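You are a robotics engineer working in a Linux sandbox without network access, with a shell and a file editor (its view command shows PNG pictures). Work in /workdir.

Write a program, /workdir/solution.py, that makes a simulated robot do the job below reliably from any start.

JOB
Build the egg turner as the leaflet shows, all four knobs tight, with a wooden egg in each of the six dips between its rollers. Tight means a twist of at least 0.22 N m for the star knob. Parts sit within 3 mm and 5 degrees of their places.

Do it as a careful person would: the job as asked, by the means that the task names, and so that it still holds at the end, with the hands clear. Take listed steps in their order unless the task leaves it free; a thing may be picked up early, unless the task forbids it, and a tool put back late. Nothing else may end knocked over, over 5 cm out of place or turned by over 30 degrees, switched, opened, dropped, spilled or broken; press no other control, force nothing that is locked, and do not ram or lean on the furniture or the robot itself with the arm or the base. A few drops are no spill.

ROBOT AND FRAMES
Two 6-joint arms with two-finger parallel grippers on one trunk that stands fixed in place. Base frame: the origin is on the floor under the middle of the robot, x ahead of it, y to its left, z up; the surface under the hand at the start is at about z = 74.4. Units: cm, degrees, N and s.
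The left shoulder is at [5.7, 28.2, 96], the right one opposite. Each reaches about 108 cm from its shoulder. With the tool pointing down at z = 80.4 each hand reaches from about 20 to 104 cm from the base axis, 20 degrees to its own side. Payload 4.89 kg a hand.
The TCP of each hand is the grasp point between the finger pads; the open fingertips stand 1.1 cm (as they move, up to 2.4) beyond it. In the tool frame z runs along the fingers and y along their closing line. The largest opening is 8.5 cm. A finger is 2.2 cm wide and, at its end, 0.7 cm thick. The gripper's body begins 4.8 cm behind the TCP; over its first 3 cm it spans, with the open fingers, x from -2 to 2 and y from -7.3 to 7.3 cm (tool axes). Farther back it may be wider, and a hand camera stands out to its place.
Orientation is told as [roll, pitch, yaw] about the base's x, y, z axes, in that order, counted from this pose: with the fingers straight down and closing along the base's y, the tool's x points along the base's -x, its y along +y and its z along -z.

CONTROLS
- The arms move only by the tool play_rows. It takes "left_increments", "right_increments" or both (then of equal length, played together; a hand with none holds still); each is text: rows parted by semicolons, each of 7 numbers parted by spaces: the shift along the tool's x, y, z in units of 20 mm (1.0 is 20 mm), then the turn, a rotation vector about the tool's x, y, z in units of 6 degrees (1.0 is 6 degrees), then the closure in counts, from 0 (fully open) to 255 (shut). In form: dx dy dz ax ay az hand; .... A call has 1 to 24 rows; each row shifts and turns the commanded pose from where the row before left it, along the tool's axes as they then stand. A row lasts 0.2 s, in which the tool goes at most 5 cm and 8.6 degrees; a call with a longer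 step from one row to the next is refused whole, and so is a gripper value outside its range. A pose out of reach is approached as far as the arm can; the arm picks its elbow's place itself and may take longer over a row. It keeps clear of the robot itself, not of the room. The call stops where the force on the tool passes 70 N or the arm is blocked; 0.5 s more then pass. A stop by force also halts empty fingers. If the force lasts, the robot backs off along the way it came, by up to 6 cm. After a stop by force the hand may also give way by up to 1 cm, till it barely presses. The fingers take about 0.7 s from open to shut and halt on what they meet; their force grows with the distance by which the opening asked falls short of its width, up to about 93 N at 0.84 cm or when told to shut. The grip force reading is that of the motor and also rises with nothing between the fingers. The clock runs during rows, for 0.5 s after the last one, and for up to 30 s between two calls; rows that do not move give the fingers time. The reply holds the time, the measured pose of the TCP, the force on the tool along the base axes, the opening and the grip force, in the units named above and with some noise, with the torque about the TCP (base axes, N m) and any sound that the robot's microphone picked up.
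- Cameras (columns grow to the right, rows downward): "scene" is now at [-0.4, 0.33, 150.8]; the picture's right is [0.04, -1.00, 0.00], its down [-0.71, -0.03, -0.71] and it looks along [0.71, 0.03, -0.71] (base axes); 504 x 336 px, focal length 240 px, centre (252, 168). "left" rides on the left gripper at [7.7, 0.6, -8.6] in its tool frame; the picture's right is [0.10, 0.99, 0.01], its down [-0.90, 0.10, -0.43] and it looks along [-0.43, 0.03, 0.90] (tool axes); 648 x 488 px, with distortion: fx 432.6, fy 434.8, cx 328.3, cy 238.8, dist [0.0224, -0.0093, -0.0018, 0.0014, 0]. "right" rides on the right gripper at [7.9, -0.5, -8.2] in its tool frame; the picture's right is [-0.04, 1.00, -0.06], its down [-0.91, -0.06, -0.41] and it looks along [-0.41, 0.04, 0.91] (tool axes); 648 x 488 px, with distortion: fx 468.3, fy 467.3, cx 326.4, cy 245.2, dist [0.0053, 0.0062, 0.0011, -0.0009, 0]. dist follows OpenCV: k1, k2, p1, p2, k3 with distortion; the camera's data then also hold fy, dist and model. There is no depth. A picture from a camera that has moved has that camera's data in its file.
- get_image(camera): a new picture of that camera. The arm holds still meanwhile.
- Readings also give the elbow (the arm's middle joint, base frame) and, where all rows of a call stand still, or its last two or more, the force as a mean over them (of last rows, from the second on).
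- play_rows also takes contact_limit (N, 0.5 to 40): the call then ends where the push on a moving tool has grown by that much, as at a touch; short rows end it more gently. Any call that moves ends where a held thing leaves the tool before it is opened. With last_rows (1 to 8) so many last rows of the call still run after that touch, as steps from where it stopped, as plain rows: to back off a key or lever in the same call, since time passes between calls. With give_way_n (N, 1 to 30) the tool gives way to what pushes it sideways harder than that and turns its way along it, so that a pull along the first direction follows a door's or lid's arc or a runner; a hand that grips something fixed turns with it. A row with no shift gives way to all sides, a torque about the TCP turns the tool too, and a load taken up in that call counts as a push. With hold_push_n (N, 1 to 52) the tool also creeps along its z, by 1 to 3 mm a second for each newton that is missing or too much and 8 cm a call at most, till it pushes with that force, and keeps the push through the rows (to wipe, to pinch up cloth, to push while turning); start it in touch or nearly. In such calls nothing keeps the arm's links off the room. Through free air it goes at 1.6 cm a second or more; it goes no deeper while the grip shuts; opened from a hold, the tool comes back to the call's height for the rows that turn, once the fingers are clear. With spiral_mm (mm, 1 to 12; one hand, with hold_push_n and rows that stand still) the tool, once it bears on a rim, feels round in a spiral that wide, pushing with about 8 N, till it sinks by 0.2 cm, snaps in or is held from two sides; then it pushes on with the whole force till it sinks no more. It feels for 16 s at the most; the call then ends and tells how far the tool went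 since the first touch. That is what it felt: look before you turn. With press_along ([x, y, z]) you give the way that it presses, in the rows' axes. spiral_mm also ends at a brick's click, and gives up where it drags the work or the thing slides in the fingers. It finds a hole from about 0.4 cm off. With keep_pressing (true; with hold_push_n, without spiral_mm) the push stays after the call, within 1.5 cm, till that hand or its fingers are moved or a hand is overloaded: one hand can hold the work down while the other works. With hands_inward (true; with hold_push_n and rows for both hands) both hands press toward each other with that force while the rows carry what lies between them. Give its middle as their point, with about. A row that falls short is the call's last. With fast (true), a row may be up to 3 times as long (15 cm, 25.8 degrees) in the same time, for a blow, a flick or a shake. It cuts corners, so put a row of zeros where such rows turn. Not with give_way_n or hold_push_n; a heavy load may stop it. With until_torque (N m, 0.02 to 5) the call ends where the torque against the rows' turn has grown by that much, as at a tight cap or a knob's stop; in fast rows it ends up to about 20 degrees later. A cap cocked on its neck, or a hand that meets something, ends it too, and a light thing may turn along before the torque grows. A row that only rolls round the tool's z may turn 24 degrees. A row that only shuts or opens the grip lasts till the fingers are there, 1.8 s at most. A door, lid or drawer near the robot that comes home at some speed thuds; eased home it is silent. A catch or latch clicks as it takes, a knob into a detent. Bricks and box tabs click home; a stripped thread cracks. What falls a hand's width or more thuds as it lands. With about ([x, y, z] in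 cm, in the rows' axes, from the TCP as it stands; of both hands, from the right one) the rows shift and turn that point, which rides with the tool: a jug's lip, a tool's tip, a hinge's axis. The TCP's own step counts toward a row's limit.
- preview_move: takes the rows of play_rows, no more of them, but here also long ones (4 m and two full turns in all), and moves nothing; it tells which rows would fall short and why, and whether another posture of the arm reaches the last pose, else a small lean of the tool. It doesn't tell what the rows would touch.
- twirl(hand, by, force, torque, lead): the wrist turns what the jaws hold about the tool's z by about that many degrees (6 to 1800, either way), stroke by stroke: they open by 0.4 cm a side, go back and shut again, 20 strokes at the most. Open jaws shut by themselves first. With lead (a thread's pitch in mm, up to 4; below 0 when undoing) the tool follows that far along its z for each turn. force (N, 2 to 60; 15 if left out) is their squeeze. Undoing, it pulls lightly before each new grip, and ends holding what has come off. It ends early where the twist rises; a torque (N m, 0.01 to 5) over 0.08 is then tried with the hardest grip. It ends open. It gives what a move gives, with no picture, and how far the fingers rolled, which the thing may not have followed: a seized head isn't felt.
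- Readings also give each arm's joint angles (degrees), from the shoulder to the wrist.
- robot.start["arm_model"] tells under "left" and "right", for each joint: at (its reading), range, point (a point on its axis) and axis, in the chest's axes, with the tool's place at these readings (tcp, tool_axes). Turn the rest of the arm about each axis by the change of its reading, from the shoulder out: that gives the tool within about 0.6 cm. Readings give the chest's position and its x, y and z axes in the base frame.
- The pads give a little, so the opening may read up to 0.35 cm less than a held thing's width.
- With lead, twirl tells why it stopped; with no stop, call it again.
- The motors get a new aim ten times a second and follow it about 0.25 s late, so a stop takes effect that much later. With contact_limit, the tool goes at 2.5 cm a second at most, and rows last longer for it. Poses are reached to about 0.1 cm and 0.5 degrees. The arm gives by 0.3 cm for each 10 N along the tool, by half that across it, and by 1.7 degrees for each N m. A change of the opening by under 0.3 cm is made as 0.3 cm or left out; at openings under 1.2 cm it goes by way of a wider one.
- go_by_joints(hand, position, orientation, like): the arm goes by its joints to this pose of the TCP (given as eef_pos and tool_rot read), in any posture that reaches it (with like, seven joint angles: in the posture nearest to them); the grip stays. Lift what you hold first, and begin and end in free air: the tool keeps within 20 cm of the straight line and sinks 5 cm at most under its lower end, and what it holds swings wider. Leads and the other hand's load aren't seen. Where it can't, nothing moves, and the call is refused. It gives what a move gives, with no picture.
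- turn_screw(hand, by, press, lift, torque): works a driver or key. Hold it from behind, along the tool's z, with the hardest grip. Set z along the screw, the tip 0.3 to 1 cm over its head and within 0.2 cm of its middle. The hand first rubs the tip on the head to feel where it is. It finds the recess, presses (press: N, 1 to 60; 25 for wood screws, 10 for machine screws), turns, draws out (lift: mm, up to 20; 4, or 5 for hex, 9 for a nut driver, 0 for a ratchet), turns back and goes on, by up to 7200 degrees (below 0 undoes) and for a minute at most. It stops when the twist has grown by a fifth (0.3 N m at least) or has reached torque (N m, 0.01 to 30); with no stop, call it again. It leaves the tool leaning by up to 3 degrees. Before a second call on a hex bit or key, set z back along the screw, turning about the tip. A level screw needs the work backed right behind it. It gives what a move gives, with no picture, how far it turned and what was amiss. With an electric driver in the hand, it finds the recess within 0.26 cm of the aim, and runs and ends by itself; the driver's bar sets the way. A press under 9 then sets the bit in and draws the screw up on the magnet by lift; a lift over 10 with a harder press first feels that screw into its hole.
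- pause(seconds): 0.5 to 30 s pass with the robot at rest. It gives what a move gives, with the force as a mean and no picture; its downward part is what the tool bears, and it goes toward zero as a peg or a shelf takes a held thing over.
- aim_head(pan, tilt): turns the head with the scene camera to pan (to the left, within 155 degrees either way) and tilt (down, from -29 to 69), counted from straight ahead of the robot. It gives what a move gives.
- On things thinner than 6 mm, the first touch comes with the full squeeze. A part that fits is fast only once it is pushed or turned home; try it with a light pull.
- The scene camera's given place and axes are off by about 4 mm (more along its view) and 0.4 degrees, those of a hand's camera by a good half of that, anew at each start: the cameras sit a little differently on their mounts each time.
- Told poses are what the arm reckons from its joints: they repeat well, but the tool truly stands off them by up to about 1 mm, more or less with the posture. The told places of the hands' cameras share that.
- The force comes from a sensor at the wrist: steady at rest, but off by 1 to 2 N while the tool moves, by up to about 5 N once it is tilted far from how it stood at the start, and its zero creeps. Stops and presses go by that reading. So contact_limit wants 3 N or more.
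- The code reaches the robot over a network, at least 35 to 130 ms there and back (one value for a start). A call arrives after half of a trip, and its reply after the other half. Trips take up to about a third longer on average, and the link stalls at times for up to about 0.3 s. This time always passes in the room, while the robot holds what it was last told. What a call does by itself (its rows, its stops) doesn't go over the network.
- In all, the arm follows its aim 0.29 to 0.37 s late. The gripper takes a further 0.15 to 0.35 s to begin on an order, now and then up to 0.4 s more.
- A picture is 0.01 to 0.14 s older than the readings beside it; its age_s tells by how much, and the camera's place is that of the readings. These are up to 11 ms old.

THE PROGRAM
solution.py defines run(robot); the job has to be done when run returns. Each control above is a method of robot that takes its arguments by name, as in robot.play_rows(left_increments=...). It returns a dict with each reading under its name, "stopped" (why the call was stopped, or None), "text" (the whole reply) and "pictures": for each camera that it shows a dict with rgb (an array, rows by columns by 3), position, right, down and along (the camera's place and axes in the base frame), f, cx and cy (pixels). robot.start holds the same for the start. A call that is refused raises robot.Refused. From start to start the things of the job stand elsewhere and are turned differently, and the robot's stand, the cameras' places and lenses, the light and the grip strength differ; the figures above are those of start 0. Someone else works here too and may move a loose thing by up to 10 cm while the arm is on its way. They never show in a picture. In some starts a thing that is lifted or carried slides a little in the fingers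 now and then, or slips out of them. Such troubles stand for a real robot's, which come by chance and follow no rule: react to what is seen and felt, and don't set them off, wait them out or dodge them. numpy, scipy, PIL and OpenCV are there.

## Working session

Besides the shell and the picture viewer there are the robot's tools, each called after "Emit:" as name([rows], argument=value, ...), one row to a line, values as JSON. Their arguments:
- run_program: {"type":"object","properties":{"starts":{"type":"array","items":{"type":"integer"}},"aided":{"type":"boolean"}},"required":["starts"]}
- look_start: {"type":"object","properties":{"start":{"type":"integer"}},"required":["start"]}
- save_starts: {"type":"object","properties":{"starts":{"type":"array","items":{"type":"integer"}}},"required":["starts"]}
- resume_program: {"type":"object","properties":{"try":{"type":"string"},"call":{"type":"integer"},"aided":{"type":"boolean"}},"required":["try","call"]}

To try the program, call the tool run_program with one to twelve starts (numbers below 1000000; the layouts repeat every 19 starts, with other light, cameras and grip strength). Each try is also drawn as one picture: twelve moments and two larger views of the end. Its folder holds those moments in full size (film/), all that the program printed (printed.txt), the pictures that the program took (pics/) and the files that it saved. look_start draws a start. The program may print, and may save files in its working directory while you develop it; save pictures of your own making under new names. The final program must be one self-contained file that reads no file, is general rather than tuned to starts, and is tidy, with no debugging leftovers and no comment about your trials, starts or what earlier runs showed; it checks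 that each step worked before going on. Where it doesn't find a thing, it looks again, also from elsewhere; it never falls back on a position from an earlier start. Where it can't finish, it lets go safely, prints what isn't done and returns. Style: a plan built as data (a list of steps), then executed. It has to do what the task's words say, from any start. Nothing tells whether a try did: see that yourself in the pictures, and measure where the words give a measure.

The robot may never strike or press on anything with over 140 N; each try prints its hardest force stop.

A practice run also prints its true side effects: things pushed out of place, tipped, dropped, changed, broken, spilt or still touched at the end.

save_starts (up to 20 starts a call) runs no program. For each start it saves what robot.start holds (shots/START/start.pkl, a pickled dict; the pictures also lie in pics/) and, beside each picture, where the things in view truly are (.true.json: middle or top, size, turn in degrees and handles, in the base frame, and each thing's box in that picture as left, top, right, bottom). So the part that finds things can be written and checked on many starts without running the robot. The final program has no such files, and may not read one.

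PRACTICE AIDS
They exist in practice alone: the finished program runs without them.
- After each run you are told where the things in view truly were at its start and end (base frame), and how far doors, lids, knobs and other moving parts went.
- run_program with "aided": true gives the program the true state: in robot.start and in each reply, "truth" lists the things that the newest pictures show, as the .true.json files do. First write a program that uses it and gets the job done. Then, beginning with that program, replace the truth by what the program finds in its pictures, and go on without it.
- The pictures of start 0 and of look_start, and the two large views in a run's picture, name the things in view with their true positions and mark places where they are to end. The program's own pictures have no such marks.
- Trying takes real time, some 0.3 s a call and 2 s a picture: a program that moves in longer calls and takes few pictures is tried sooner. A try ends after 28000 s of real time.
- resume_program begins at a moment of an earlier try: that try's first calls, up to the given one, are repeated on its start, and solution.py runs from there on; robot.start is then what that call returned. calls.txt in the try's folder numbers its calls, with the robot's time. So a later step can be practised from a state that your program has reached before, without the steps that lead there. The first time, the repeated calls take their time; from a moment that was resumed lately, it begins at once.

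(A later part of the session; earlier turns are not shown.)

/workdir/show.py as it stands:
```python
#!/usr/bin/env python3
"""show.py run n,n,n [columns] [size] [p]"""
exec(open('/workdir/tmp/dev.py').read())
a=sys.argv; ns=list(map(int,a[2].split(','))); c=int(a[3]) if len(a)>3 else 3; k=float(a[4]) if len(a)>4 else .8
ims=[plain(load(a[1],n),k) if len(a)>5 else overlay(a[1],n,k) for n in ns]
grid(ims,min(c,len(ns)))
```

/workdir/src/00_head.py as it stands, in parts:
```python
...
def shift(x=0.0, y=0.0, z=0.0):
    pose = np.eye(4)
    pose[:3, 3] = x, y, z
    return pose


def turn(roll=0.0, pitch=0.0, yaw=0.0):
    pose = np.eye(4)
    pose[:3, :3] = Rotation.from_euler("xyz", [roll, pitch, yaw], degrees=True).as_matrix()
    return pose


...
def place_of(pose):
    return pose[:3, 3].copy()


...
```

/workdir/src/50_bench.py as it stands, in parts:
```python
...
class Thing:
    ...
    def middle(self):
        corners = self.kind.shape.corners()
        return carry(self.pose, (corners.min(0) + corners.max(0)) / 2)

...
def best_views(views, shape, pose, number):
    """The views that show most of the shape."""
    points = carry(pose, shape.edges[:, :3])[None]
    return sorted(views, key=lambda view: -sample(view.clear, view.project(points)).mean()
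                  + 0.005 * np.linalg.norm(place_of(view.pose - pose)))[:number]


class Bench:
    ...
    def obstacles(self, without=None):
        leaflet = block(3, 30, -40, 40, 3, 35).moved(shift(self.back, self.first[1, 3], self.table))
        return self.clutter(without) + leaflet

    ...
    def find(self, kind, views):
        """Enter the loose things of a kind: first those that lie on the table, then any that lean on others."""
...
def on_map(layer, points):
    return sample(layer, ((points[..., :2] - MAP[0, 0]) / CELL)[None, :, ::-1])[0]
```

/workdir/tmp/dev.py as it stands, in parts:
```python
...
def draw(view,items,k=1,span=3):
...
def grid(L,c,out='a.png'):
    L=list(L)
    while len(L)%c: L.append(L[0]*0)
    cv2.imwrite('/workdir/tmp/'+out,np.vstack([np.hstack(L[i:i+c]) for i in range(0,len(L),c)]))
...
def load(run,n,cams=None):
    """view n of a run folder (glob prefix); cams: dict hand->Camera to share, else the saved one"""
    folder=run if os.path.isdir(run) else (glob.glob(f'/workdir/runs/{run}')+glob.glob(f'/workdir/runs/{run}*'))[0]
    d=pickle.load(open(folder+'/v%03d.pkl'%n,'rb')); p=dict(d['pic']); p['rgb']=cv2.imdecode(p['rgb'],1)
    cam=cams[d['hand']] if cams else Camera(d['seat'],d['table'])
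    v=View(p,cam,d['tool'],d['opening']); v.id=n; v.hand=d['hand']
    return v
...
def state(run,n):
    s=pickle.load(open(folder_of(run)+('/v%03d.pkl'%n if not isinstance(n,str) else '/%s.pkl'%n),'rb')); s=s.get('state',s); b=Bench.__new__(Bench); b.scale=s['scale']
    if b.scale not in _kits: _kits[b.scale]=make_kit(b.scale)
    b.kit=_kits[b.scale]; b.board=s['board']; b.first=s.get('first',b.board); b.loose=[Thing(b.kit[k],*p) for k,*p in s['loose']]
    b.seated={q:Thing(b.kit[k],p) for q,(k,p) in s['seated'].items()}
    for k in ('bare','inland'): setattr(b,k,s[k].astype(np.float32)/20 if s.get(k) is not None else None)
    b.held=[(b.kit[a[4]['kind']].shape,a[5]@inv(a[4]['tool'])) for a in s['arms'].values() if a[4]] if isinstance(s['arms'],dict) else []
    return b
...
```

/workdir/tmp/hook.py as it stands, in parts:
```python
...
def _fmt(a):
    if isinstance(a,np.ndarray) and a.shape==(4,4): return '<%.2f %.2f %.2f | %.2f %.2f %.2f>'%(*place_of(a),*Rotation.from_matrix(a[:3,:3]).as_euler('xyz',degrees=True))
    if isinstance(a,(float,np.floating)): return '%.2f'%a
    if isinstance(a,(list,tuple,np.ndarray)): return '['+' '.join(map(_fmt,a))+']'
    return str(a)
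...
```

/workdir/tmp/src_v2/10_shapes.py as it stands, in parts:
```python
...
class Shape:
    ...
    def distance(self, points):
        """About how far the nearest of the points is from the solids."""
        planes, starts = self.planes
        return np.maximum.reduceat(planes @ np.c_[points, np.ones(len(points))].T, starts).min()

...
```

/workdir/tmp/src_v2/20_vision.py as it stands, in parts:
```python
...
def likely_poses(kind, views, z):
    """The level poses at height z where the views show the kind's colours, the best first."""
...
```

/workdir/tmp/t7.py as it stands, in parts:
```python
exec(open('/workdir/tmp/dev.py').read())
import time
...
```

```bash
cd /workdir && sed -n '3,14p' runs/027_start62/log.txt | cut -c1-200; echo; grep until runs/027_start62/log.txt | awk 'NR%3==0' | cut -c1-200;  tail -9 runs/027_start62/log.txt | cut -c1-200
```

```text
c255 447.6 play_ l 9 conta=6 [93.83 13.56 85.61] [0.30 -5.90 1.00] F [0.50 0.40 0.10] T [-0.06 0.05 0.02] w 3.84 0.1 
c256 449.7 play_ l 1 [93.82 13.52 85.63] [0.20 -5.90 1.00] F [0.22 -0.35 -0.39] T [-0.06 -0.02 0.00] w 2.6 18.6 
c257 452.0 play_ l 8 until=0.12 [93.93 13.71 85.65] [0.20 -6.00 -58.60] F [0.60 -0.10 -0.50] T [0.02 -0.02 0.04] w 2.6 18.4 
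c258 453.4 play_ l 1 [93.94 13.71 85.65] [0.20 -6.00 -59.10] F [-0.08 -0.25 -0.89] T [0.04 -0.09 0.02] w 3.8 0.0 
c259 455.1 play_ l 5 fast=True [93.88 13.54 85.62] [0.00 -5.90 1.00] F [0.30 0.20 -1.00] T [-0.04 0.02 0.01] w 3.8 0.0 
c260 456.6 play_ l 1 [93.88 13.54 85.62] [0.00 -5.80 1.10] F [0.12 0.33 -0.68] T [-0.04 0.03 0.00] w 2.6 18.6 
c261 459.0 play_ l 8 until=0.12 [93.97 13.67 85.62] [0.00 -5.90 -58.80] F [0.20 -0.30 -0.30] T [0.04 0.00 0.04] w 2.6 18.1 
c262 460.7 play_ l 1 [93.97 13.67 85.61] [0.00 -5.90 -58.90] F [0.02 -0.20 -0.52] T [0.00 -0.02 0.01] w 3.8 0.1 
c263 462.5 play_ l 5 fast=True [93.82 13.49 85.56] [0.00 -6.00 1.10] F [0.10 -0.30 -1.20] T [0.05 -0.03 0.01] w 3.8 0.0 
c264 463.8 play_ l 1 [93.82 13.51 85.57] [0.00 -6.00 1.10] F [0.27 0.37 -0.90] T [0.01 0.00 0.01] w 2.6 18.2 
c265 466.6 play_ l 8 until=0.12 [93.93 13.70 85.58] [0.10 -6.00 -59.00] F [-1.70 2.30 -0.40] T [0.07 -0.07 0.05] w 2.6 18.1 
c266 467.9 play_ l 1 [93.94 13.60 85.56] [0.10 -6.00 -59.00] F [-0.78 0.71 -0.39] T [-0.01 -0.08 0.02] w 3.8 0.0 

c265 466.6 play_ l 8 until=0.12 [93.93 13.70 85.58] [0.10 -6.00 -59.00] F [-1.70 2.30 -0.40] T [0.07 -0.07 0.05] w 2.6 18.1 
c277 489.1 play_ l 8 until=0.12 [93.90 13.66 85.56] [0.40 -5.70 -58.60] F [2.90 4.30 -0.90] T [0.06 -0.03 0.05] w 2.6 17.9 
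c289 513.2 play_ l 8 until=0.12 [93.90 13.59 85.48] [0.50 -5.60 -58.40] F [3.10 4.70 -0.60] T [-0.01 -0.02 0.05] w 2.6 18.4 
c301 540.1 play_ l 8 until=0.12 [93.88 13.43 85.44] [0.60 -5.50 -58.80] F [2.70 5.00 -0.80] T [0.16 -0.03 0.04] w 2.6 18.8 
c313 565.2 play_ l 8 until=0.12 [93.81 13.35 85.35] [0.50 -5.80 -58.80] F [1.90 3.60 -0.50] T [-0.03 -0.13 0.06] w 2.6 18.6 
c325 589.6 play_ l 8 until=0.12 [93.78 13.23 85.34] [0.70 -5.60 -58.80] F [1.80 4.60 -0.70] T [0.08 -0.08 0.05] w 2.6 18.4 
c337 616.1 play_ l 8 until=0.12 [93.72 13.10 85.27] [0.70 -5.60 -58.90] F [1.80 4.80 -0.20] T [0.02 -0.10 0.06] w 2.6 18.3 
c349 640.9 play_ l 8 until=0.12 [93.67 13.00 85.27] [0.80 -5.70 -58.70] F [3.60 4.60 0.60] T [-0.05 -0.01 0.06] w 2.6 18.8 
c361 665.7 play_ l 8 until=0.12 [93.63 12.92 85.17] [1.10 -5.50 -58.60] F [2.40 4.90 0.10] T [0.05 -0.10 0.07] w 2.6 18.5 
c373 690.6 play_ l 8 until=0.12 [93.59 12.77 85.17] [1.10 -5.50 -58.50] F [2.60 5.30 -0.60] T [0.01 -0.13 0.08] w 2.6 18.5 
c385 717.3 play_ l 8 until=0.12 [93.52 12.66 85.12] [1.10 -5.40 -58.70] F [3.70 4.40 0.00] T [0.05 0.04 0.07] w 2.6 18.3 
c397 741.5 play_ l 8 until=0.12 [93.50 12.56 85.09] [1.20 -5.20 -58.70] F [0.60 5.60 -0.70] T [0.07 -0.21 0.07] w 2.6 18.0 
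c403 752.8 play_ l 5 fast=True [93.25 12.09 85.02] [1.10 -6.70 1.30] F [-0.10 0.70 -0.70] T [-0.09 -0.03 0.01] w 3.84 0.1 
c404 754.4 play_ l 1 [93.26 12.14 85.04] [1.20 -6.70 1.30] F [-0.27 2.12 -0.36] T [-0.13 0.02 -0.01] w 2.6 17.6 
c405 756.9 play_ l 8 until=0.12 [93.41 12.41 85.02] [1.40 -5.60 -44.10] F [0.20 0.80 -0.20] T [0.04 -0.06 -0.07] w 2.6 18.7 row 7 (left hand): the torque grew by the amount asked; the commanded pose i
c406 758.3 play_ l 1 [93.41 12.41 85.02] [1.40 -5.60 -43.40] F [0.13 0.58 -0.38] T [-0.11 0.00 0.01] w 3.8 0.0 
c407 759.8 play_ l 4 fast=True [93.73 13.48 85.00] [-0.20 -5.70 1.50] F [-3.50 -2.40 -0.60] T [-0.13 0.02 -0.09] w 3.88 1.5 
c408 760.9 pause l 1 [93.73 13.48 85.00] [-0.20 -5.70 1.60] F [-3.52 -2.46 0.00] T [-0.13 -0.01 -0.09] w 3.88 1.0 
c409 761.9 pause l 1 [93.74 13.48 85.00] [-0.20 -5.70 1.60] F [-3.45 -2.45 0.02] T [-0.07 0.01 -0.09] w 3.88 1.5 
c410 763.0 pause l 1 [93.74 13.48 85.00] [-0.20 -5.70 1.60] F [-3.40 -2.50 0.06] T [-0.13 0.01 -0.09] w 3.88 1.2 
c411 764.9 play_ l 1 [93.85 13.55 84.94] [0.20 -5.90 1.70] F [-2.41 -2.13 0.45] T [-0.02 0.00 0.02] w 2.12 0.1 row 1 (left hand): the held thing left the tool; the commanded pose is now the measured o
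```

```bash
cd /workdir && grep -v "   seat" runs/026_start63/printed.txt | awk '/mount knob/{f=1} f' | awk '/torque/{printf "%s ", $4; t=1; next} {if(t) print ""; t=0; print}' | cut -c1-260 | sed -n '18,150p'; grep -h -E "touch|pull" runs/026_start{60,62,70,71,72}/printed.txt | awk '/touch/{printf "\n"} {printf "%s %s %s | ", $3,$4,$5}'
```

```text
c310 v99 pull 0.40 -0.42
c314 v99 pull 0.52 -0.06
c318 v99 pull 0.58 0.23
c320 v99 OFF COURSE left <-0.59 -4.17 -0.11 | 6.92 3.89 -59.08> [81.27 [-7.78 -7.17 3.28 -24.49]]
c321 v100 in hand 0.78 22 <-0.18 0.00 0.04 | 0.00 2.44 -0.00>
c321 v100 board 0.90 0.83 95 <-0.03 0.02 0.00 | 0.00 0.00 0.06>
c323 v101 in hand 0.68 22 <-0.03 -0.01 -0.00 | 0.00 0.00 0.00>
c329 v101 touch 0.32 0.40
c333 v101 pull 0.49 -0.96
c337 v101 pull 0.51 -0.63
c341 v101 pull 0.70 -1.19
c343 v101 OFF COURSE left <-0.93 -3.04 -0.17 | 4.81 2.27 -59.72> [81.29 [-7.49 -4.93 2.29 -24.82]]
c344 v102 in hand 0.86 21 <0.04 -0.01 0.00 | -0.00 0.10 0.00>
c344 v102 board 0.91 0.77 90 <0.02 0.00 0.00 | 0.00 0.00 -0.12>
c346 v103 in hand 0.67 22 <-0.03 -0.00 -0.00 | 0.00 0.00 -0.00>
c352 v103 touch 0.32 0.40
c356 v103 pull 0.50 -1.06
c360 v103 pull 0.61 -1.46
c364 v103 pull 0.73 -1.53
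c366 v103 OFF COURSE left <-1.09 -2.89 -0.22 | 5.02 2.42 -59.73> [81.31 [-7.61 -4.84 2.25 -24.83]]
c367 v104 in hand 0.86 22 <0.04 0.01 0.00 | 0.00 -0.04 -0.00>
c367 v104 board 0.92 0.85 89 <-0.00 0.25 0.00 | 0.00 0.00 -0.34>
c369 v105 in hand 0.75 22 <-0.03 0.00 -0.01 | 0.00 0.00 0.00>
c375 v105 touch 0.32 0.30
c379 v105 pull 0.28 1.56
c383 v105 pull 0.43 0.53
c387 v105 pull 0.52 0.39
c389 v105 OFF COURSE left <-0.86 -3.52 -0.07 | 5.08 2.64 -60.16> [81.28 [-7.48 -4.85 2.30 -25.31]]
c390 v106 in hand 0.88 23 <-0.00 0.01 0.00 | -0.00 0.25 -0.00>
c390 v106 board 0.92 0.84 88 <0.01 -0.01 0.00 | 0.00 0.00 0.01>
c392 v107 in hand 0.59 22 <0.00 -0.01 -0.00 | -0.00 0.00 -0.00>
c398 v107 touch 0.32 0.36
c402 v107 pull 0.41 0.36
c406 v107 pull 0.46 0.14
c410 v107 pull 0.60 -0.04
c412 v107 OFF COURSE left <-1.06 -3.00 -0.07 | 4.83 2.32 -59.59> [81.33 [-7.59 -4.63 2.18 -25.19]]
c413 v108 in hand 0.89 22 <-0.01 0.01 0.00 | -0.00 -0.01 0.00>
c413 v108 board 0.93 0.85 90 <0.01 0.02 0.00 | 0.00 0.00 -0.05>
c415 v109 in hand 0.67 22 <-0.00 -0.00 -0.00 | 0.00 0.00 -0.00>
c421 v109 touch 0.32 0.31
c425 v109 pull 0.30 -0.42
c429 v109 pull 0.48 -0.10
c433 v109 pull 0.53 -0.61
Setback: the knob does not go into its seat.
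c434 v109 == CHECKPOINT take_stock knob clock 780.50 12:16
c435 v109 OFF COURSE left <-18.09 37.04 -7.36 | 4.00 0.64 -41.30> [77.10 [-37.64 -4.67 -2.15 24.70]]
c459 v117 board 0.91 0.87 533 <0.09 -0.13 0.00 | 0.00 0.00 -0.09>
c465 v120 board 0.91 0.96 587 <-0.06 0.09 0.00 | 0.00 0.00 -0.02>
c465 v120 stock [[knob 0.92 False <63.70 -43.70 73.89 | 0.00 0.00 16.52>] [knob 0.90 False <71.27 -33.17 73.88 | 0.00 0.00 -0.10>] [knob 0.87 False <71.46 -18.21 73.86 | 0.00 0.00 41.64>]] 12
c465 v120 == CHECKPOINT mount knob clock 834.70 12:18
c465 v120 hold knob [-13.50 6.90 6.50 0] left <-0.09 0.15 3.58 | -0.00 -6.00 -60.00> 0.67 None
c467 v121 follow knob 0.94 48 <-0.04 -0.13 -0.00 | 0.00 0.00 -0.55>
c469 v122 follow knob 0.76 46 <-0.00 0.07 -0.00 | 0.00 0.00 0.18>
c472 v122 width 2.72 2.78
c475 v123 in hand 0.81 24 <0.17 0.00 0.07 | -0.00 -3.66 -0.00>
c475 v123 board 0.90 0.90 109 <-0.07 0.07 0.00 | 0.00 0.00 0.03>
c477 v124 in hand 0.81 23 <0.01 -0.01 0.00 | -0.00 0.00 0.00>
c483 v124 touch 0.58 0.65
c487 v124 pull 0.65 0.26
c491 v124 pull 0.65 -1.41
c495 v124 pull 0.65 -3.05
c501 v125 board 0.95 0.93 260 <0.11 0.05 0.00 | 0.00 0.00 -0.09>
c501 v125 == CHECKPOINT tighten knob clock 907.90 12:19
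c501 v125 stroke left 17 <-0.09 -0.15 3.58 | 0.00 -6.00 60.00> -0.73 0.65
c503 v126 board 0.89 0.86 99 <-0.12 -0.01 0.00 | 0.00 0.00 0.03>
c506 v126 width 2.72 2.78
0.02 0.04 0.01 -0.01 -0.04 -0.07 0.05 0.07 0.11 0.09 0.17 0.15 0.30 0.23 0.29 0.38 
c659 v126 tight -0.05 2.75
c664 v127 board 0.95 0.93 260 <0.37 -0.07 0.00 | 0.00 0.00 0.43>
c664 v127 == CHECKPOINT mount knob clock 1197.30 12:29
c664 v127 hold knob [-13.50 -9.70 6.50 0] right <-0.18 0.00 3.58 | 0.00 -6.00 0.00> 0.42 None
c667 v128 follow knob 0.95 47 <0.03 0.11 0.00 | 0.00 0.00 -0.03>
c669 v129 follow knob 0.98 42 <-0.05 0.01 -0.00 | 0.00 0.00 0.05>
c672 v129 width 2.72 2.78
c675 v130 in hand 0.70 23 <-0.03 0.02 -0.00 | -0.00 -0.14 -0.00>
c675 v130 board 0.94 0.99 81 <-0.08 -0.11 0.00 | 0.00 0.00 -0.07>
c677 v131 in hand 0.81 23 <0.01 0.02 -0.00 | 0.00 0.00 0.00>
c683 v131 touch 0.64 0.71
c687 v131 pull 0.71 -3.43
c693 v132 board 0.93 0.83 243 <0.11 -0.03 0.00 | 0.00 0.00 -0.13>
c693 v132 == CHECKPOINT tighten knob clock 1240.50 12:30
c693 v132 stroke left 25 <0.00 0.00 3.59 | 0.00 0.00 60.00> -1.78 0.71
c696 v133 board 0.90 0.96 106 <-0.11 0.07 0.00 | 0.00 0.00 0.13>
c699 v133 width 2.72 2.78
-0.04 -0.08 -0.08 -0.02 -0.08 -0.08 -0.03 -0.02 -0.08 -0.09 -0.03 -0.01 -0.05 -0.08 0.04 -0.03 -0.05 -0.09 -0.05 0.00 
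Setback: the knob does not get tight.
c877 v133 == CHECKPOINT take_stock knob clock 1540.40 12:42
c898 v141 board 0.92 0.94 487 <0.10 -0.08 0.00 | 0.00 0.00 0.05>
c904 v144 board 0.82 0.88 546 <-0.02 0.04 0.00 | 0.00 0.00 -0.01>
c904 v144 stock [[knob 0.88 False <63.73 -43.67 73.88 | 0.00 0.00 16.96>]] 10
c904 v144 == CHECKPOINT tighten knob clock 1578.90 12:43
c904 v144 stroke left 25 <0.00 0.00 3.59 | 0.00 0.00 60.00> -1.79 0.01
c906 v145 board 0.95 0.97 114 <-0.09 0.07 0.00 | 0.00 0.00 0.01>
c909 v145 width 2.75 2.78
-0.14 -0.08 0.11 0.15 0.27 0.18 0.25 0.39 
c948 v145 tight -0.04 2.79
c953 v146 board 0.95 0.93 245 <0.10 0.01 0.00 | 0.00 0.00 -0.03>
c953 v146 == CHECKPOINT mount knob clock 1663.80 12:46
c953 v146 hold knob [13.50 6.90 6.50 0] right <0.00 0.00 3.59 | 0.00 0.00 -60.00> 0.40 None
c956 v147 follow knob 0.96 48 <0.07 -0.03 0.00 | 0.00 0.00 0.33>
c958 v148 follow knob 0.96 44 <0.06 0.01 0.00 | 0.00 0.00 -0.02>
c961 v148 width 2.72 2.78
c964 v149 in hand 0.49 22 <-0.08 0.00 -0.00 | 0.00 -0.65 -0.00>
c964 v149 board 0.89 0.86 111 <-0.03 0.01 0.00 | 0.00 0.00 0.09>
c966 v150 in hand 0.62 21 <-0.02 0.01 -0.00 | 0.00 0.00 -0.00>
c972 v150 touch 0.66 0.71
c976 v150 pull 0.72 -2.28
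c982 v151 board 0.94 0.91 233 <-0.00 -0.15 0.00 | 0.00 0.00 -0.10>
c982 v151 == CHECKPOINT tighten knob clock 1710.50 12:46
c982 v151 stroke right 25 <0.00 0.00 3.59 | 0.00 0.00 60.00> -1.39 0.72
c984 v152 board 0.84 0.78 130 <0.04 0.08 0.00 | 0.00 0.00 0.03>
c987 v152 width 2.72 2.78
-0.09 -0.13 0.05 0.06 0.05 0.06 0.09 0.05 0.06 -0.03 -0.03 -0.00 -0.09 -0.14 -0.13 -0.08 -0.08 -0.11 -0.11 -0.08 -0.12 0.00 0.05 0.17 0.12 0.21 0.14 0.29 0.25 0.29 0.25 0.42 
c1210 v152 tight -0.33 2.79
c1215 v153 board 0.95 0.91 231 <-0.06 -0.17 0.00 | 0.00 0.00 -0.17>
c1215 v153 == CHECKPOINT mount knob clock 2056.50 13:01
Setback: no knob was found that can be taken.
c1215 v153 == CHECKPOINT take_stock knob clock 2056.50 13:01
c1232 v161 board 0.95 0.95 462 <0.11 0.04 0.00 | 0.00 0.00 -0.07>
c1238 v164 board 0.90 0.96 545 <-0.05 0.10 0.00 | 0.00 0.00 -0.04>
c1238 v164 stock [] 9
c1238 v164 == CHECKPOINT mount knob clock 2089.10 13:02
Setback: no knob was found that can be taken.
c1238 v164 == CHECKPOINT take_stock knob clock 2089.10 13:02
c1256 v172 board 0.95 0.93 470 <-0.01 -0.05 0.00 | 0.00 0.00 0.00>
c1262 v175 board 0.92 0.96 544 <-0.04 0.02 0.00 | 0.00 0.00 0.07>
c1262 v175 stock [] 9
c1262 v175 == CHECKPOINT mount knob clock 2148.80 13:03
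Setback: no knob was found that can be taken.
c1262 v175 == CHECKPOINT take_stock knob clock 2148.80 13:03
c1280 v183 board 0.95 0.92 459 <0.06 -0.07 0.00 | 0.00 0.00 -0.12>
c1286 v186 board 0.92 0.96 547 <-0.06 0.08 0.00 | 0.00 0.00 0.09>
c1286 v186 stock [] 9

touch 0.68 0.73 | pull 0.73 -2.68 | 
touch 0.75 0.83 | pull 0.83 -1.43 | pull 0.82 -5.64 | 
touch 0.68 0.70 | pull 0.70 -2.37 | 
touch 0.86 0.74 | pull 0.74 -2.89 | 
touch 0.59 0.65 | pull 0.65 -1.09 | pull 0.65 -5.10 | 
touch 0.57 0.64 | pull 0.64 -0.87 | pull 0.64 -5.37 | 
touch 0.55 0.60 | pull 0.61 -1.22 | pull 0.61 -2.75 | 
touch 0.56 0.62 | pull 0.62 -3.55 | 
touch 0.60 0.64 | pull 0.64 -2.54 | 
touch 0.55 0.63 | pull 0.63 -0.06 | pull 0.63 -2.12 | 
touch 0.56 0.63 | pull 0.63 -0.95 | pull 0.63 -3.29 | 
touch 0.64 0.71 | pull 0.71 -1.32 | pull 0.71 -3.20 | 
touch 0.57 0.63 | pull 0.63 -2.95 | 
touch 0.69 0.74 | pull 0.74 -2.36 | 
touch 0.75 0.80 | pull 0.80 -2.47 | 
touch 0.68 0.75 | pull 0.75 -1.23 | pull 0.75 -3.27 | 
touch 0.58 0.64 | pull 0.64 -3.00 | 
touch 0.61 0.67 | pull 0.66 -1.63 | pull 0.66 -3.95 | 
touch 0.89 0.95 | pull 1.00 -1.64 | pull 1.14 -1.11 | pull 1.24 -1.12 | 
touch 0.76 0.80 | pull 0.81 -0.37 | pull 0.81 -3.37 | 
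touch 0.65 0.67 | pull 0.67 -5.91 | 
```

```bash
cd /workdir && grep -v "   seat" runs/026_start63/printed.txt | awk '/mount knob/{f=1} f' | cut -c1-260 | sed -n '1,20p'; ./show.py 026_start63 96,97,98,99,101,124 3 0.8
```

```text
c254 v80 == CHECKPOINT mount knob clock 489.00 12:10
c254 v80 hold knob [-13.50 6.90 6.50 0] left <-1.01 0.00 3.28 | 0.00 36.00 180.00> 19.48 None
c256 v81 follow knob 0.02 14 <0.02 0.03 0.04 | -0.14 0.07 0.01>
Setback: the knob is no longer where it was.
c256 v81 == CHECKPOINT take_stock knob clock 498.20 12:10
c274 v89 board 0.94 0.91 526 <-0.02 -0.06 0.00 | 0.00 0.00 -0.01>
c280 v92 board 0.91 0.96 589 <-0.05 -0.01 0.00 | 0.00 0.00 0.05>
c287 v95 stock [[knob 0.90 False <71.46 -18.21 73.89 | 0.00 0.00 41.40>] [knob 0.90 False <63.71 -43.67 73.89 | 0.00 0.00 16.84>] [knob 0.88 False <71.23 -33.14 73.89 | 0.00 0.00 59.67>] [knob 0.74 False <63.69 -20.68 73.90 | 0.00 0.00 47.47>]] 13
c287 v95 == CHECKPOINT mount knob clock 575.90 12:12
c287 v95 hold knob [-13.50 6.90 6.50 0] left <0.00 0.00 3.59 | 0.00 0.00 -60.00> 0.62 None
c290 v96 follow knob 0.95 46 <0.06 -0.13 -0.00 | 0.00 0.00 -0.33>
c292 v97 follow knob 0.87 46 <-0.11 0.03 -0.00 | 0.00 0.00 0.01>
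c295 v97 width 2.72 2.78
c298 v98 in hand 0.59 26 <0.57 -0.01 0.01 | -0.00 -7.88 -0.00>
c298 v98 board 0.89 0.98 66 <0.00 0.02 0.00 | 0.00 0.00 0.01>
c300 v99 in hand 0.67 25 <-0.01 -0.01 0.00 | -0.00 0.00 0.00>
c306 v99 touch 0.32 0.31
c310 v99 pull 0.40 -0.42
c314 v99 pull 0.52 -0.06
c318 v99 pull 0.58 0.23
```

View /workdir/tmp/a.png

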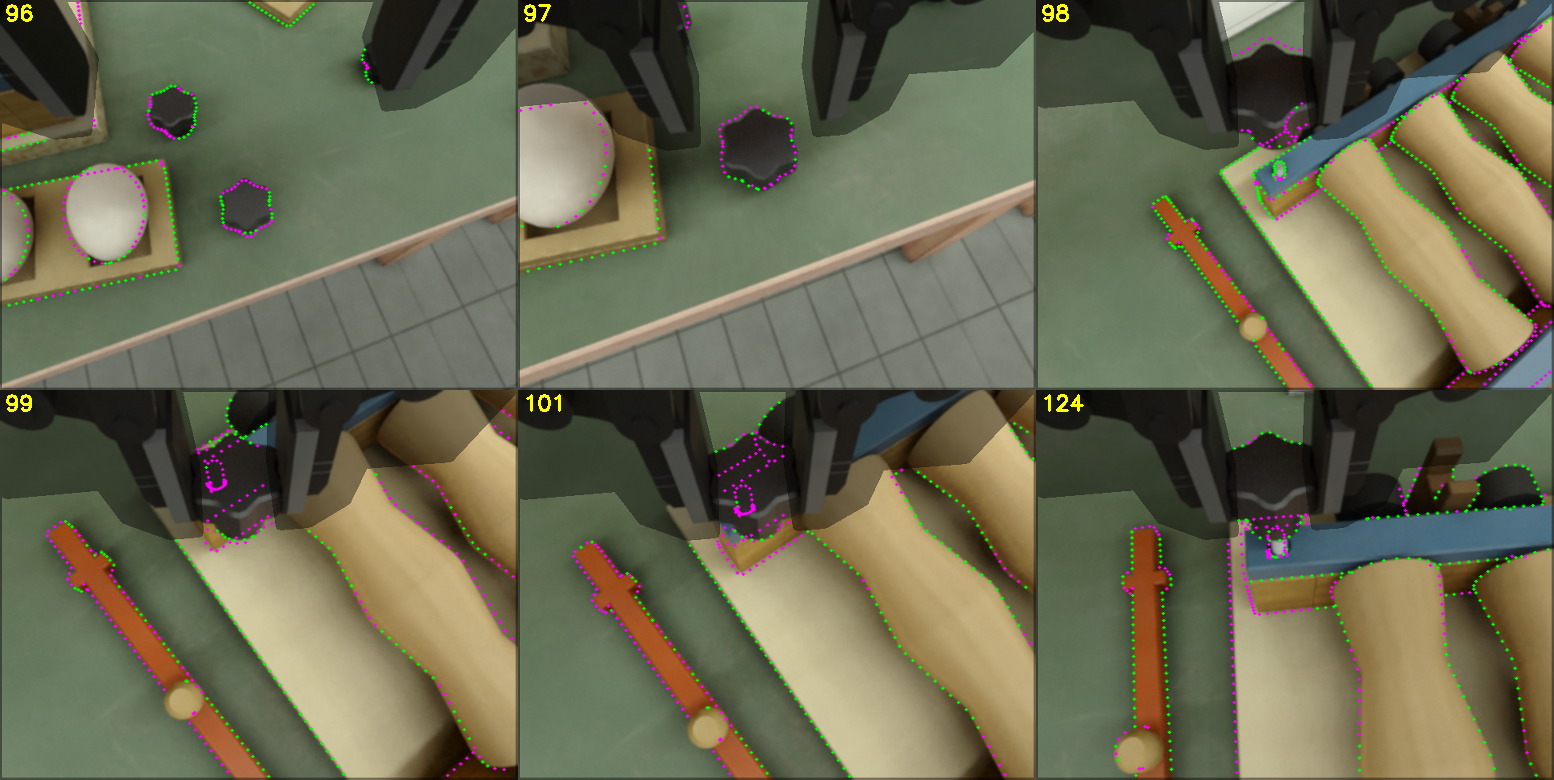

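```bash
cd /workdir && cat > tmp/t14.py <<'E'
exec(open('/workdir/tmp/dev.py').read())
run='026_start63'; b=state(run,'ck1238'); views=[load(run,n) for n in range(154,165)]
kind=b.kit['knob']
for p in itertools.islice(likely_poses(kind,views,b.table),14): print(_fmt(p), on_map(b.inland,place_of(p)[None]), b.obstacles().distance(Thing(kind,p).middle()[None]))
b.find(kind,views); print([(round(s,2),_fmt(t.pose)) for s,t in b.scored])
print([(t.kind.name,_fmt(t.pose)) for t in b.loose])
p=shift(63.69,-20.68,b.table)@turn(yaw=47)
near=best_views(views,kind.shape,p,3)
grid([draw(v,[(kind.shape,p)],.8) for v in near],3); print([v.id for v in near])
E
python3 tmp/t14.py
```

```text
<55.25 46.00 73.89 | 0.00 0.00 0.00> [0.] 4.744964112059819
<57.00 -45.50 73.89 | 0.00 0.00 0.00> [0.] 6.530027849402472
<57.25 -58.00 73.89 | 0.00 0.00 0.00> [0.] 8.815567805312142
<59.75 66.25 73.89 | 0.00 0.00 0.00> [0.] 12.469610933895623
<61.00 -64.75 73.89 | 0.00 0.00 0.00> [0.] 9.096911960774001
<55.00 58.25 73.89 | 0.00 0.00 0.00> [0.] 9.6410650362061
<68.00 77.50 73.89 | 0.00 0.00 0.00> [0.] 14.005401478999339
<57.00 -55.50 73.89 | 0.00 0.00 0.00> [0.] 7.541230925537533
<79.00 67.00 73.89 | 0.00 0.00 0.00> [0.] 10.308806702798933
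<61.50 70.25 73.89 | 0.00 0.00 0.00> [0.] 14.604230872894306
<83.75 72.75 73.89 | 0.00 0.00 0.00> [0.] 12.08306388776019
<55.25 -45.50 73.89 | 0.00 0.00 0.00> [0.] 8.11637367063193
<98.50 -8.75 73.89 | 0.00 0.00 0.00> [12.75] 2.479386969710845
<84.25 -63.75 73.89 | 0.00 0.00 0.00> [0.5] 12.831526951508792
[(np.float64(0.48), '<60.11 -63.75 76.94 | -5.97 8.16 -2.82>'), (np.float64(0.41), '<59.10 -62.89 78.54 | 107.99 62.96 76.58>'), (np.float64(0.34), '<60.87 -65.71 77.20 | 100.53 67.25 -163.77>'), (np.float64(0.38), '<61.25 -63.00 78.17 | 87.23 60.99 -66.14>'), (np.float64(0.31), '<61.41 -63.16 77.95 | 100.28 60.24 -51.14>'), (np.float64(0.31), '<58.35 63.27 80.24 | 4.41 2.86 4.71>'), (np.float64(0.3), '<59.43 62.77 81.28 | 90.37 60.28 -111.73>')]
[('egg', '<68.95 18.95 76.71 | 0.00 -2.75 -157.30>'), ('egg', '<68.34 12.54 76.68 | 0.00 -0.09 -28.87>'), ('egg', '<66.30 -6.74 76.65 | 0.00 -4.36 -178.71>'), ('egg', '<66.98 -0.30 76.65 | 0.00 -4.46 174.57>'), ('egg', '<67.67 6.14 76.65 | 0.00 -2.26 -5.59>'), ('egg', '<65.55 -13.20 76.59 | 0.00 -2.81 172.00>'), ('bar', '<86.22 23.81 73.81 | 0.00 0.00 1.72>'), ('tray', '<67.40 2.92 73.86 | 0.00 0.00 83.66>'), ('rack', '<91.50 -34.83 73.92 | 0.00 0.00 121.74>')]
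[156, 157, 154]
```

View /workdir/tmp/a.png

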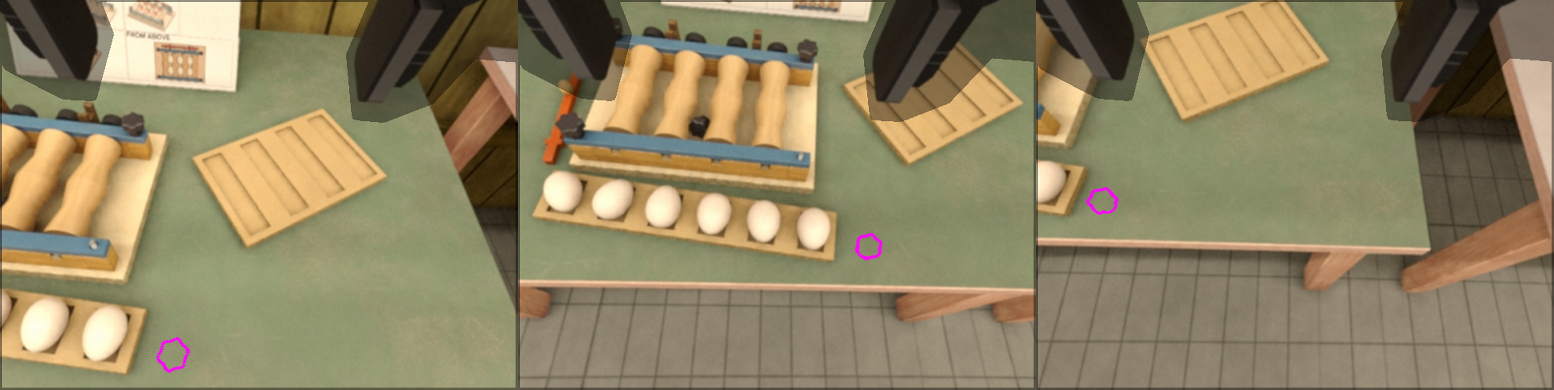

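```bash
cd /workdir && grep -v "   seat" runs/026_start58/printed.txt | grep -v '^ *$' | cut -c1-200 | awk '/c1[7-9][0-9]|c2[0-3][0-9]|Setback/' | head -40; echo; grep -v "   seat" runs/026_start59/printed.txt | grep -v '^ *$' | cut -c1-200 | head -50
```

```text
c170 v50 follow strip 1.00 152 <-0.07 0.01 0.00 | 0.00 0.00 0.01>
c172 v51 follow strip 0.93 141 <0.13 0.00 0.00 | 0.00 0.00 -0.04>
c175 v51 width 1.73 1.70
c178 v52 in hand 0.97 87 <-0.02 0.01 0.01 | 0.00 0.18 -0.00>
c179 v53 in hand 0.82 71 <-0.07 -0.03 0.00 | 0.00 0.00 -0.00>
c179 v53 board 0.91 0.79 67 <-0.00 0.05 0.00 | 0.00 0.00 0.03>
c181 v54 in hand 0.84 70 <-0.03 -0.04 -0.00 | -0.00 0.00 -0.00>
c183 v54 lowered True 1.80
c184 v54 lowered False 0.78
c189 v55 board 0.91 0.85 244 <0.01 -0.00 0.00 | 0.00 0.00 0.02>
c189 v55 == CHECKPOINT mount strip clock 371.90 12:07
c189 v55 hold strip [0 6.90 5.40 0] right <-12.78 0.00 2.76 | 0.00 -12.00 0.00> 6.88 <56.00 3.22 109.24 | 0.00 0.00 90.00>
c191 v56 follow strip 0.98 147 <-0.03 0.03 -0.00 | 0.00 0.00 -0.02>
c193 v57 follow strip 0.97 149 <0.16 -0.01 0.00 | 0.00 0.00 -0.01>
c196 v57 width 1.73 1.70
c202 v57 width 1.56 1.70
c203 v57 REPLY play_rows stopped in row 1 (right hand): the held thing left the tool; the commanded pose is now the measured one [heard: thud]
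c204 v57 REPLY play_rows None [heard: thud, thud]
Setback: the strip slipped out of the fingers.
c207 v57 == CHECKPOINT take_stock strip clock 415.10 12:08
c224 v65 board 0.90 0.83 550 <0.01 -0.03 0.00 | 0.00 0.00 -0.02>
c230 v68 board 0.88 0.91 708 <-0.02 0.03 0.00 | 0.00 0.00 0.03>
c230 v68 stock [] 13
c230 v68 == CHECKPOINT mount strip clock 449.10 12:08
Setback: no strip was found that can be taken.
c230 v68 == CHECKPOINT take_stock strip clock 449.10 12:08
Setback: no strip was found that can be taken.
Setback: no strip was found that can be taken.
Setback: no strip was found that can be taken.
Setback: no strip was found that can be taken.
Setback: no strip was found that can be taken.

Setback: the base board was not found.
Setback: the base board was not found.
Setback: the base board was not found.
c60 v25 == CHECKPOINT mount rail clock 101.50 12:03
c60 v25 hold rail [0 6.90 1.80 0] left <-11.93 0.00 4.11 | 0.00 0.00 0.00> 1.07 None
c62 v26 follow rail 0.98 160 <0.03 0.03 0.00 | 0.00 0.00 -0.03>
c64 v27 follow rail 1.00 102 <-0.02 -0.01 0.00 | 0.00 0.00 0.00>
c67 v27 width 1.87 1.88
c70 v28 in hand 0.76 165 <-0.01 0.05 -0.15 | -0.00 -0.10 0.00>
c71 v29 in hand 0.89 56 <0.05 -0.03 -0.01 | 0.00 0.00 -0.00>
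c71 v29 board 0.99 0.97 173 <0.02 0.01 0.00 | 0.00 0.00 -0.03>
c73 v30 in hand 0.91 56 <-0.05 0.02 -0.01 | 0.00 0.00 0.00>
c76 v30 lowered True -0.09
c77 v30 draw 1.30 1.11
c82 v31 board 0.95 0.95 462 <0.09 -0.28 0.00 | 0.00 0.00 0.80>
c82 v31 == CHECKPOINT mount rail clock 168.10 12:03
c82 v31 hold rail [0 -9.70 1.80 0] left <8.24 -0.00 4.08 | 0.00 -12.00 180.00> 0.81 None
c84 v32 follow rail 0.99 242 <0.04 -0.01 0.00 | 0.00 0.00 -0.08>
c86 v33 follow rail 0.97 143 <-0.02 0.03 0.00 | 0.00 0.00 0.03>
c89 v33 width 1.87 1.88
c92 v34 in hand 0.83 172 <-0.08 0.06 -0.16 | 0.00 0.09 -0.00>
c93 v35 in hand 0.97 73 <0.03 0.01 -0.02 | 0.00 0.00 -0.00>
c93 v35 board 0.96 0.98 150 <0.03 0.01 0.00 | 0.00 0.00 -0.02>
c95 v36 in hand 0.97 72 <-0.00 -0.00 -0.01 | -0.00 0.00 -0.00>
c98 v36 lowered True -0.01
c103 v37 board 0.91 0.92 341 <-0.02 0.00 0.00 | 0.00 0.00 0.06>
c103 v37 == CHECKPOINT mount roller clock 205.80 12:04
c103 v37 hold roller [9.30 -1.40 4.70 90] right <3.66 0.19 1.34 | -8.00 0.00 0.00> 2.43 None
c106 v38 follow roller 1.00 127 <0.04 0.05 0.00 | 0.00 -0.01 -0.02>
c108 v39 follow roller 0.97 107 <-0.04 0.06 0.02 | -0.00 -0.04 0.01>
c111 v39 width 3.74 3.80
c115 v40 in hand 0.96 103 <0.06 -0.03 -0.09 | -0.00 0.02 0.00>
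c116 v41 in hand 0.93 33 <-0.01 0.06 0.00 | -0.00 0.00 0.00>
Setback: the board is not where it was.
c116 v41 == CHECKPOINT take_stock roller clock 230.70 12:04
c139 v49 board 0.92 0.94 635 <-0.04 0.01 0.00 | 0.00 0.00 -0.02>
c145 v52 board 0.94 0.95 893 <0.05 -0.02 0.00 | 0.00 0.00 0.00>
c152 v55 stock [[roller 0.94 False <88.62 -18.38 76.81 | -0.00 0.06 15.45>] [roller 0.93 False <90.38 -24.80 76.87 | 0.00 0.08 14.96>] [roller 0.90 False <92.18 -31.28 76.88 | 0.00 0.15 15.39>] [rolle
c152 v55 == CHECKPOINT mount roller clock 320.10 12:06
c152 v55 hold roller [9.30 -1.40 4.70 90] right <3.66 0.19 1.34 | -8.00 0.00 0.00> 2.43 None
c154 v56 follow roller 1.00 127 <0.02 -0.05 -0.01 | 0.00 0.01 -0.02>
c156 v57 follow roller 0.97 107 <0.04 0.05 0.03 | -0.00 -0.05 0.01>
c159 v57 width 3.74 3.80
c163 v58 in hand 0.93 104 <0.11 -0.08 -0.04 | -0.00 0.14 0.00>
c164 v59 in hand 0.94 32 <0.06 0.02 0.00 | -0.00 0.00 0.00>
Setback: the board is not where it was.
c164 v59 == CHECKPOINT take_stock roller clock 345.40 12:06
c187 v67 board 0.92 0.95 638 <-0.05 0.04 0.00 | 0.00 0.00 -0.01>
c193 v70 board 0.95 0.96 885 <0.06 -0.03 0.00 | 0.00 0.00 0.04>
c200 v73 stock [[roller 0.94 False <88.74 -18.43 76.89 | -0.00 0.09 15.36>] [roller 0.93 False <90.37 -24.80 76.95 | 0.00 0.05 14.93>] [roller 0.87 False <92.20 -31.28 76.96 | 0.00 0.06 15.35>] [rolle
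```

```bash
cd /workdir && ./show.py 026_start59 2,3,6,7,41,59 3 0.8
```

```text
(no output)
```

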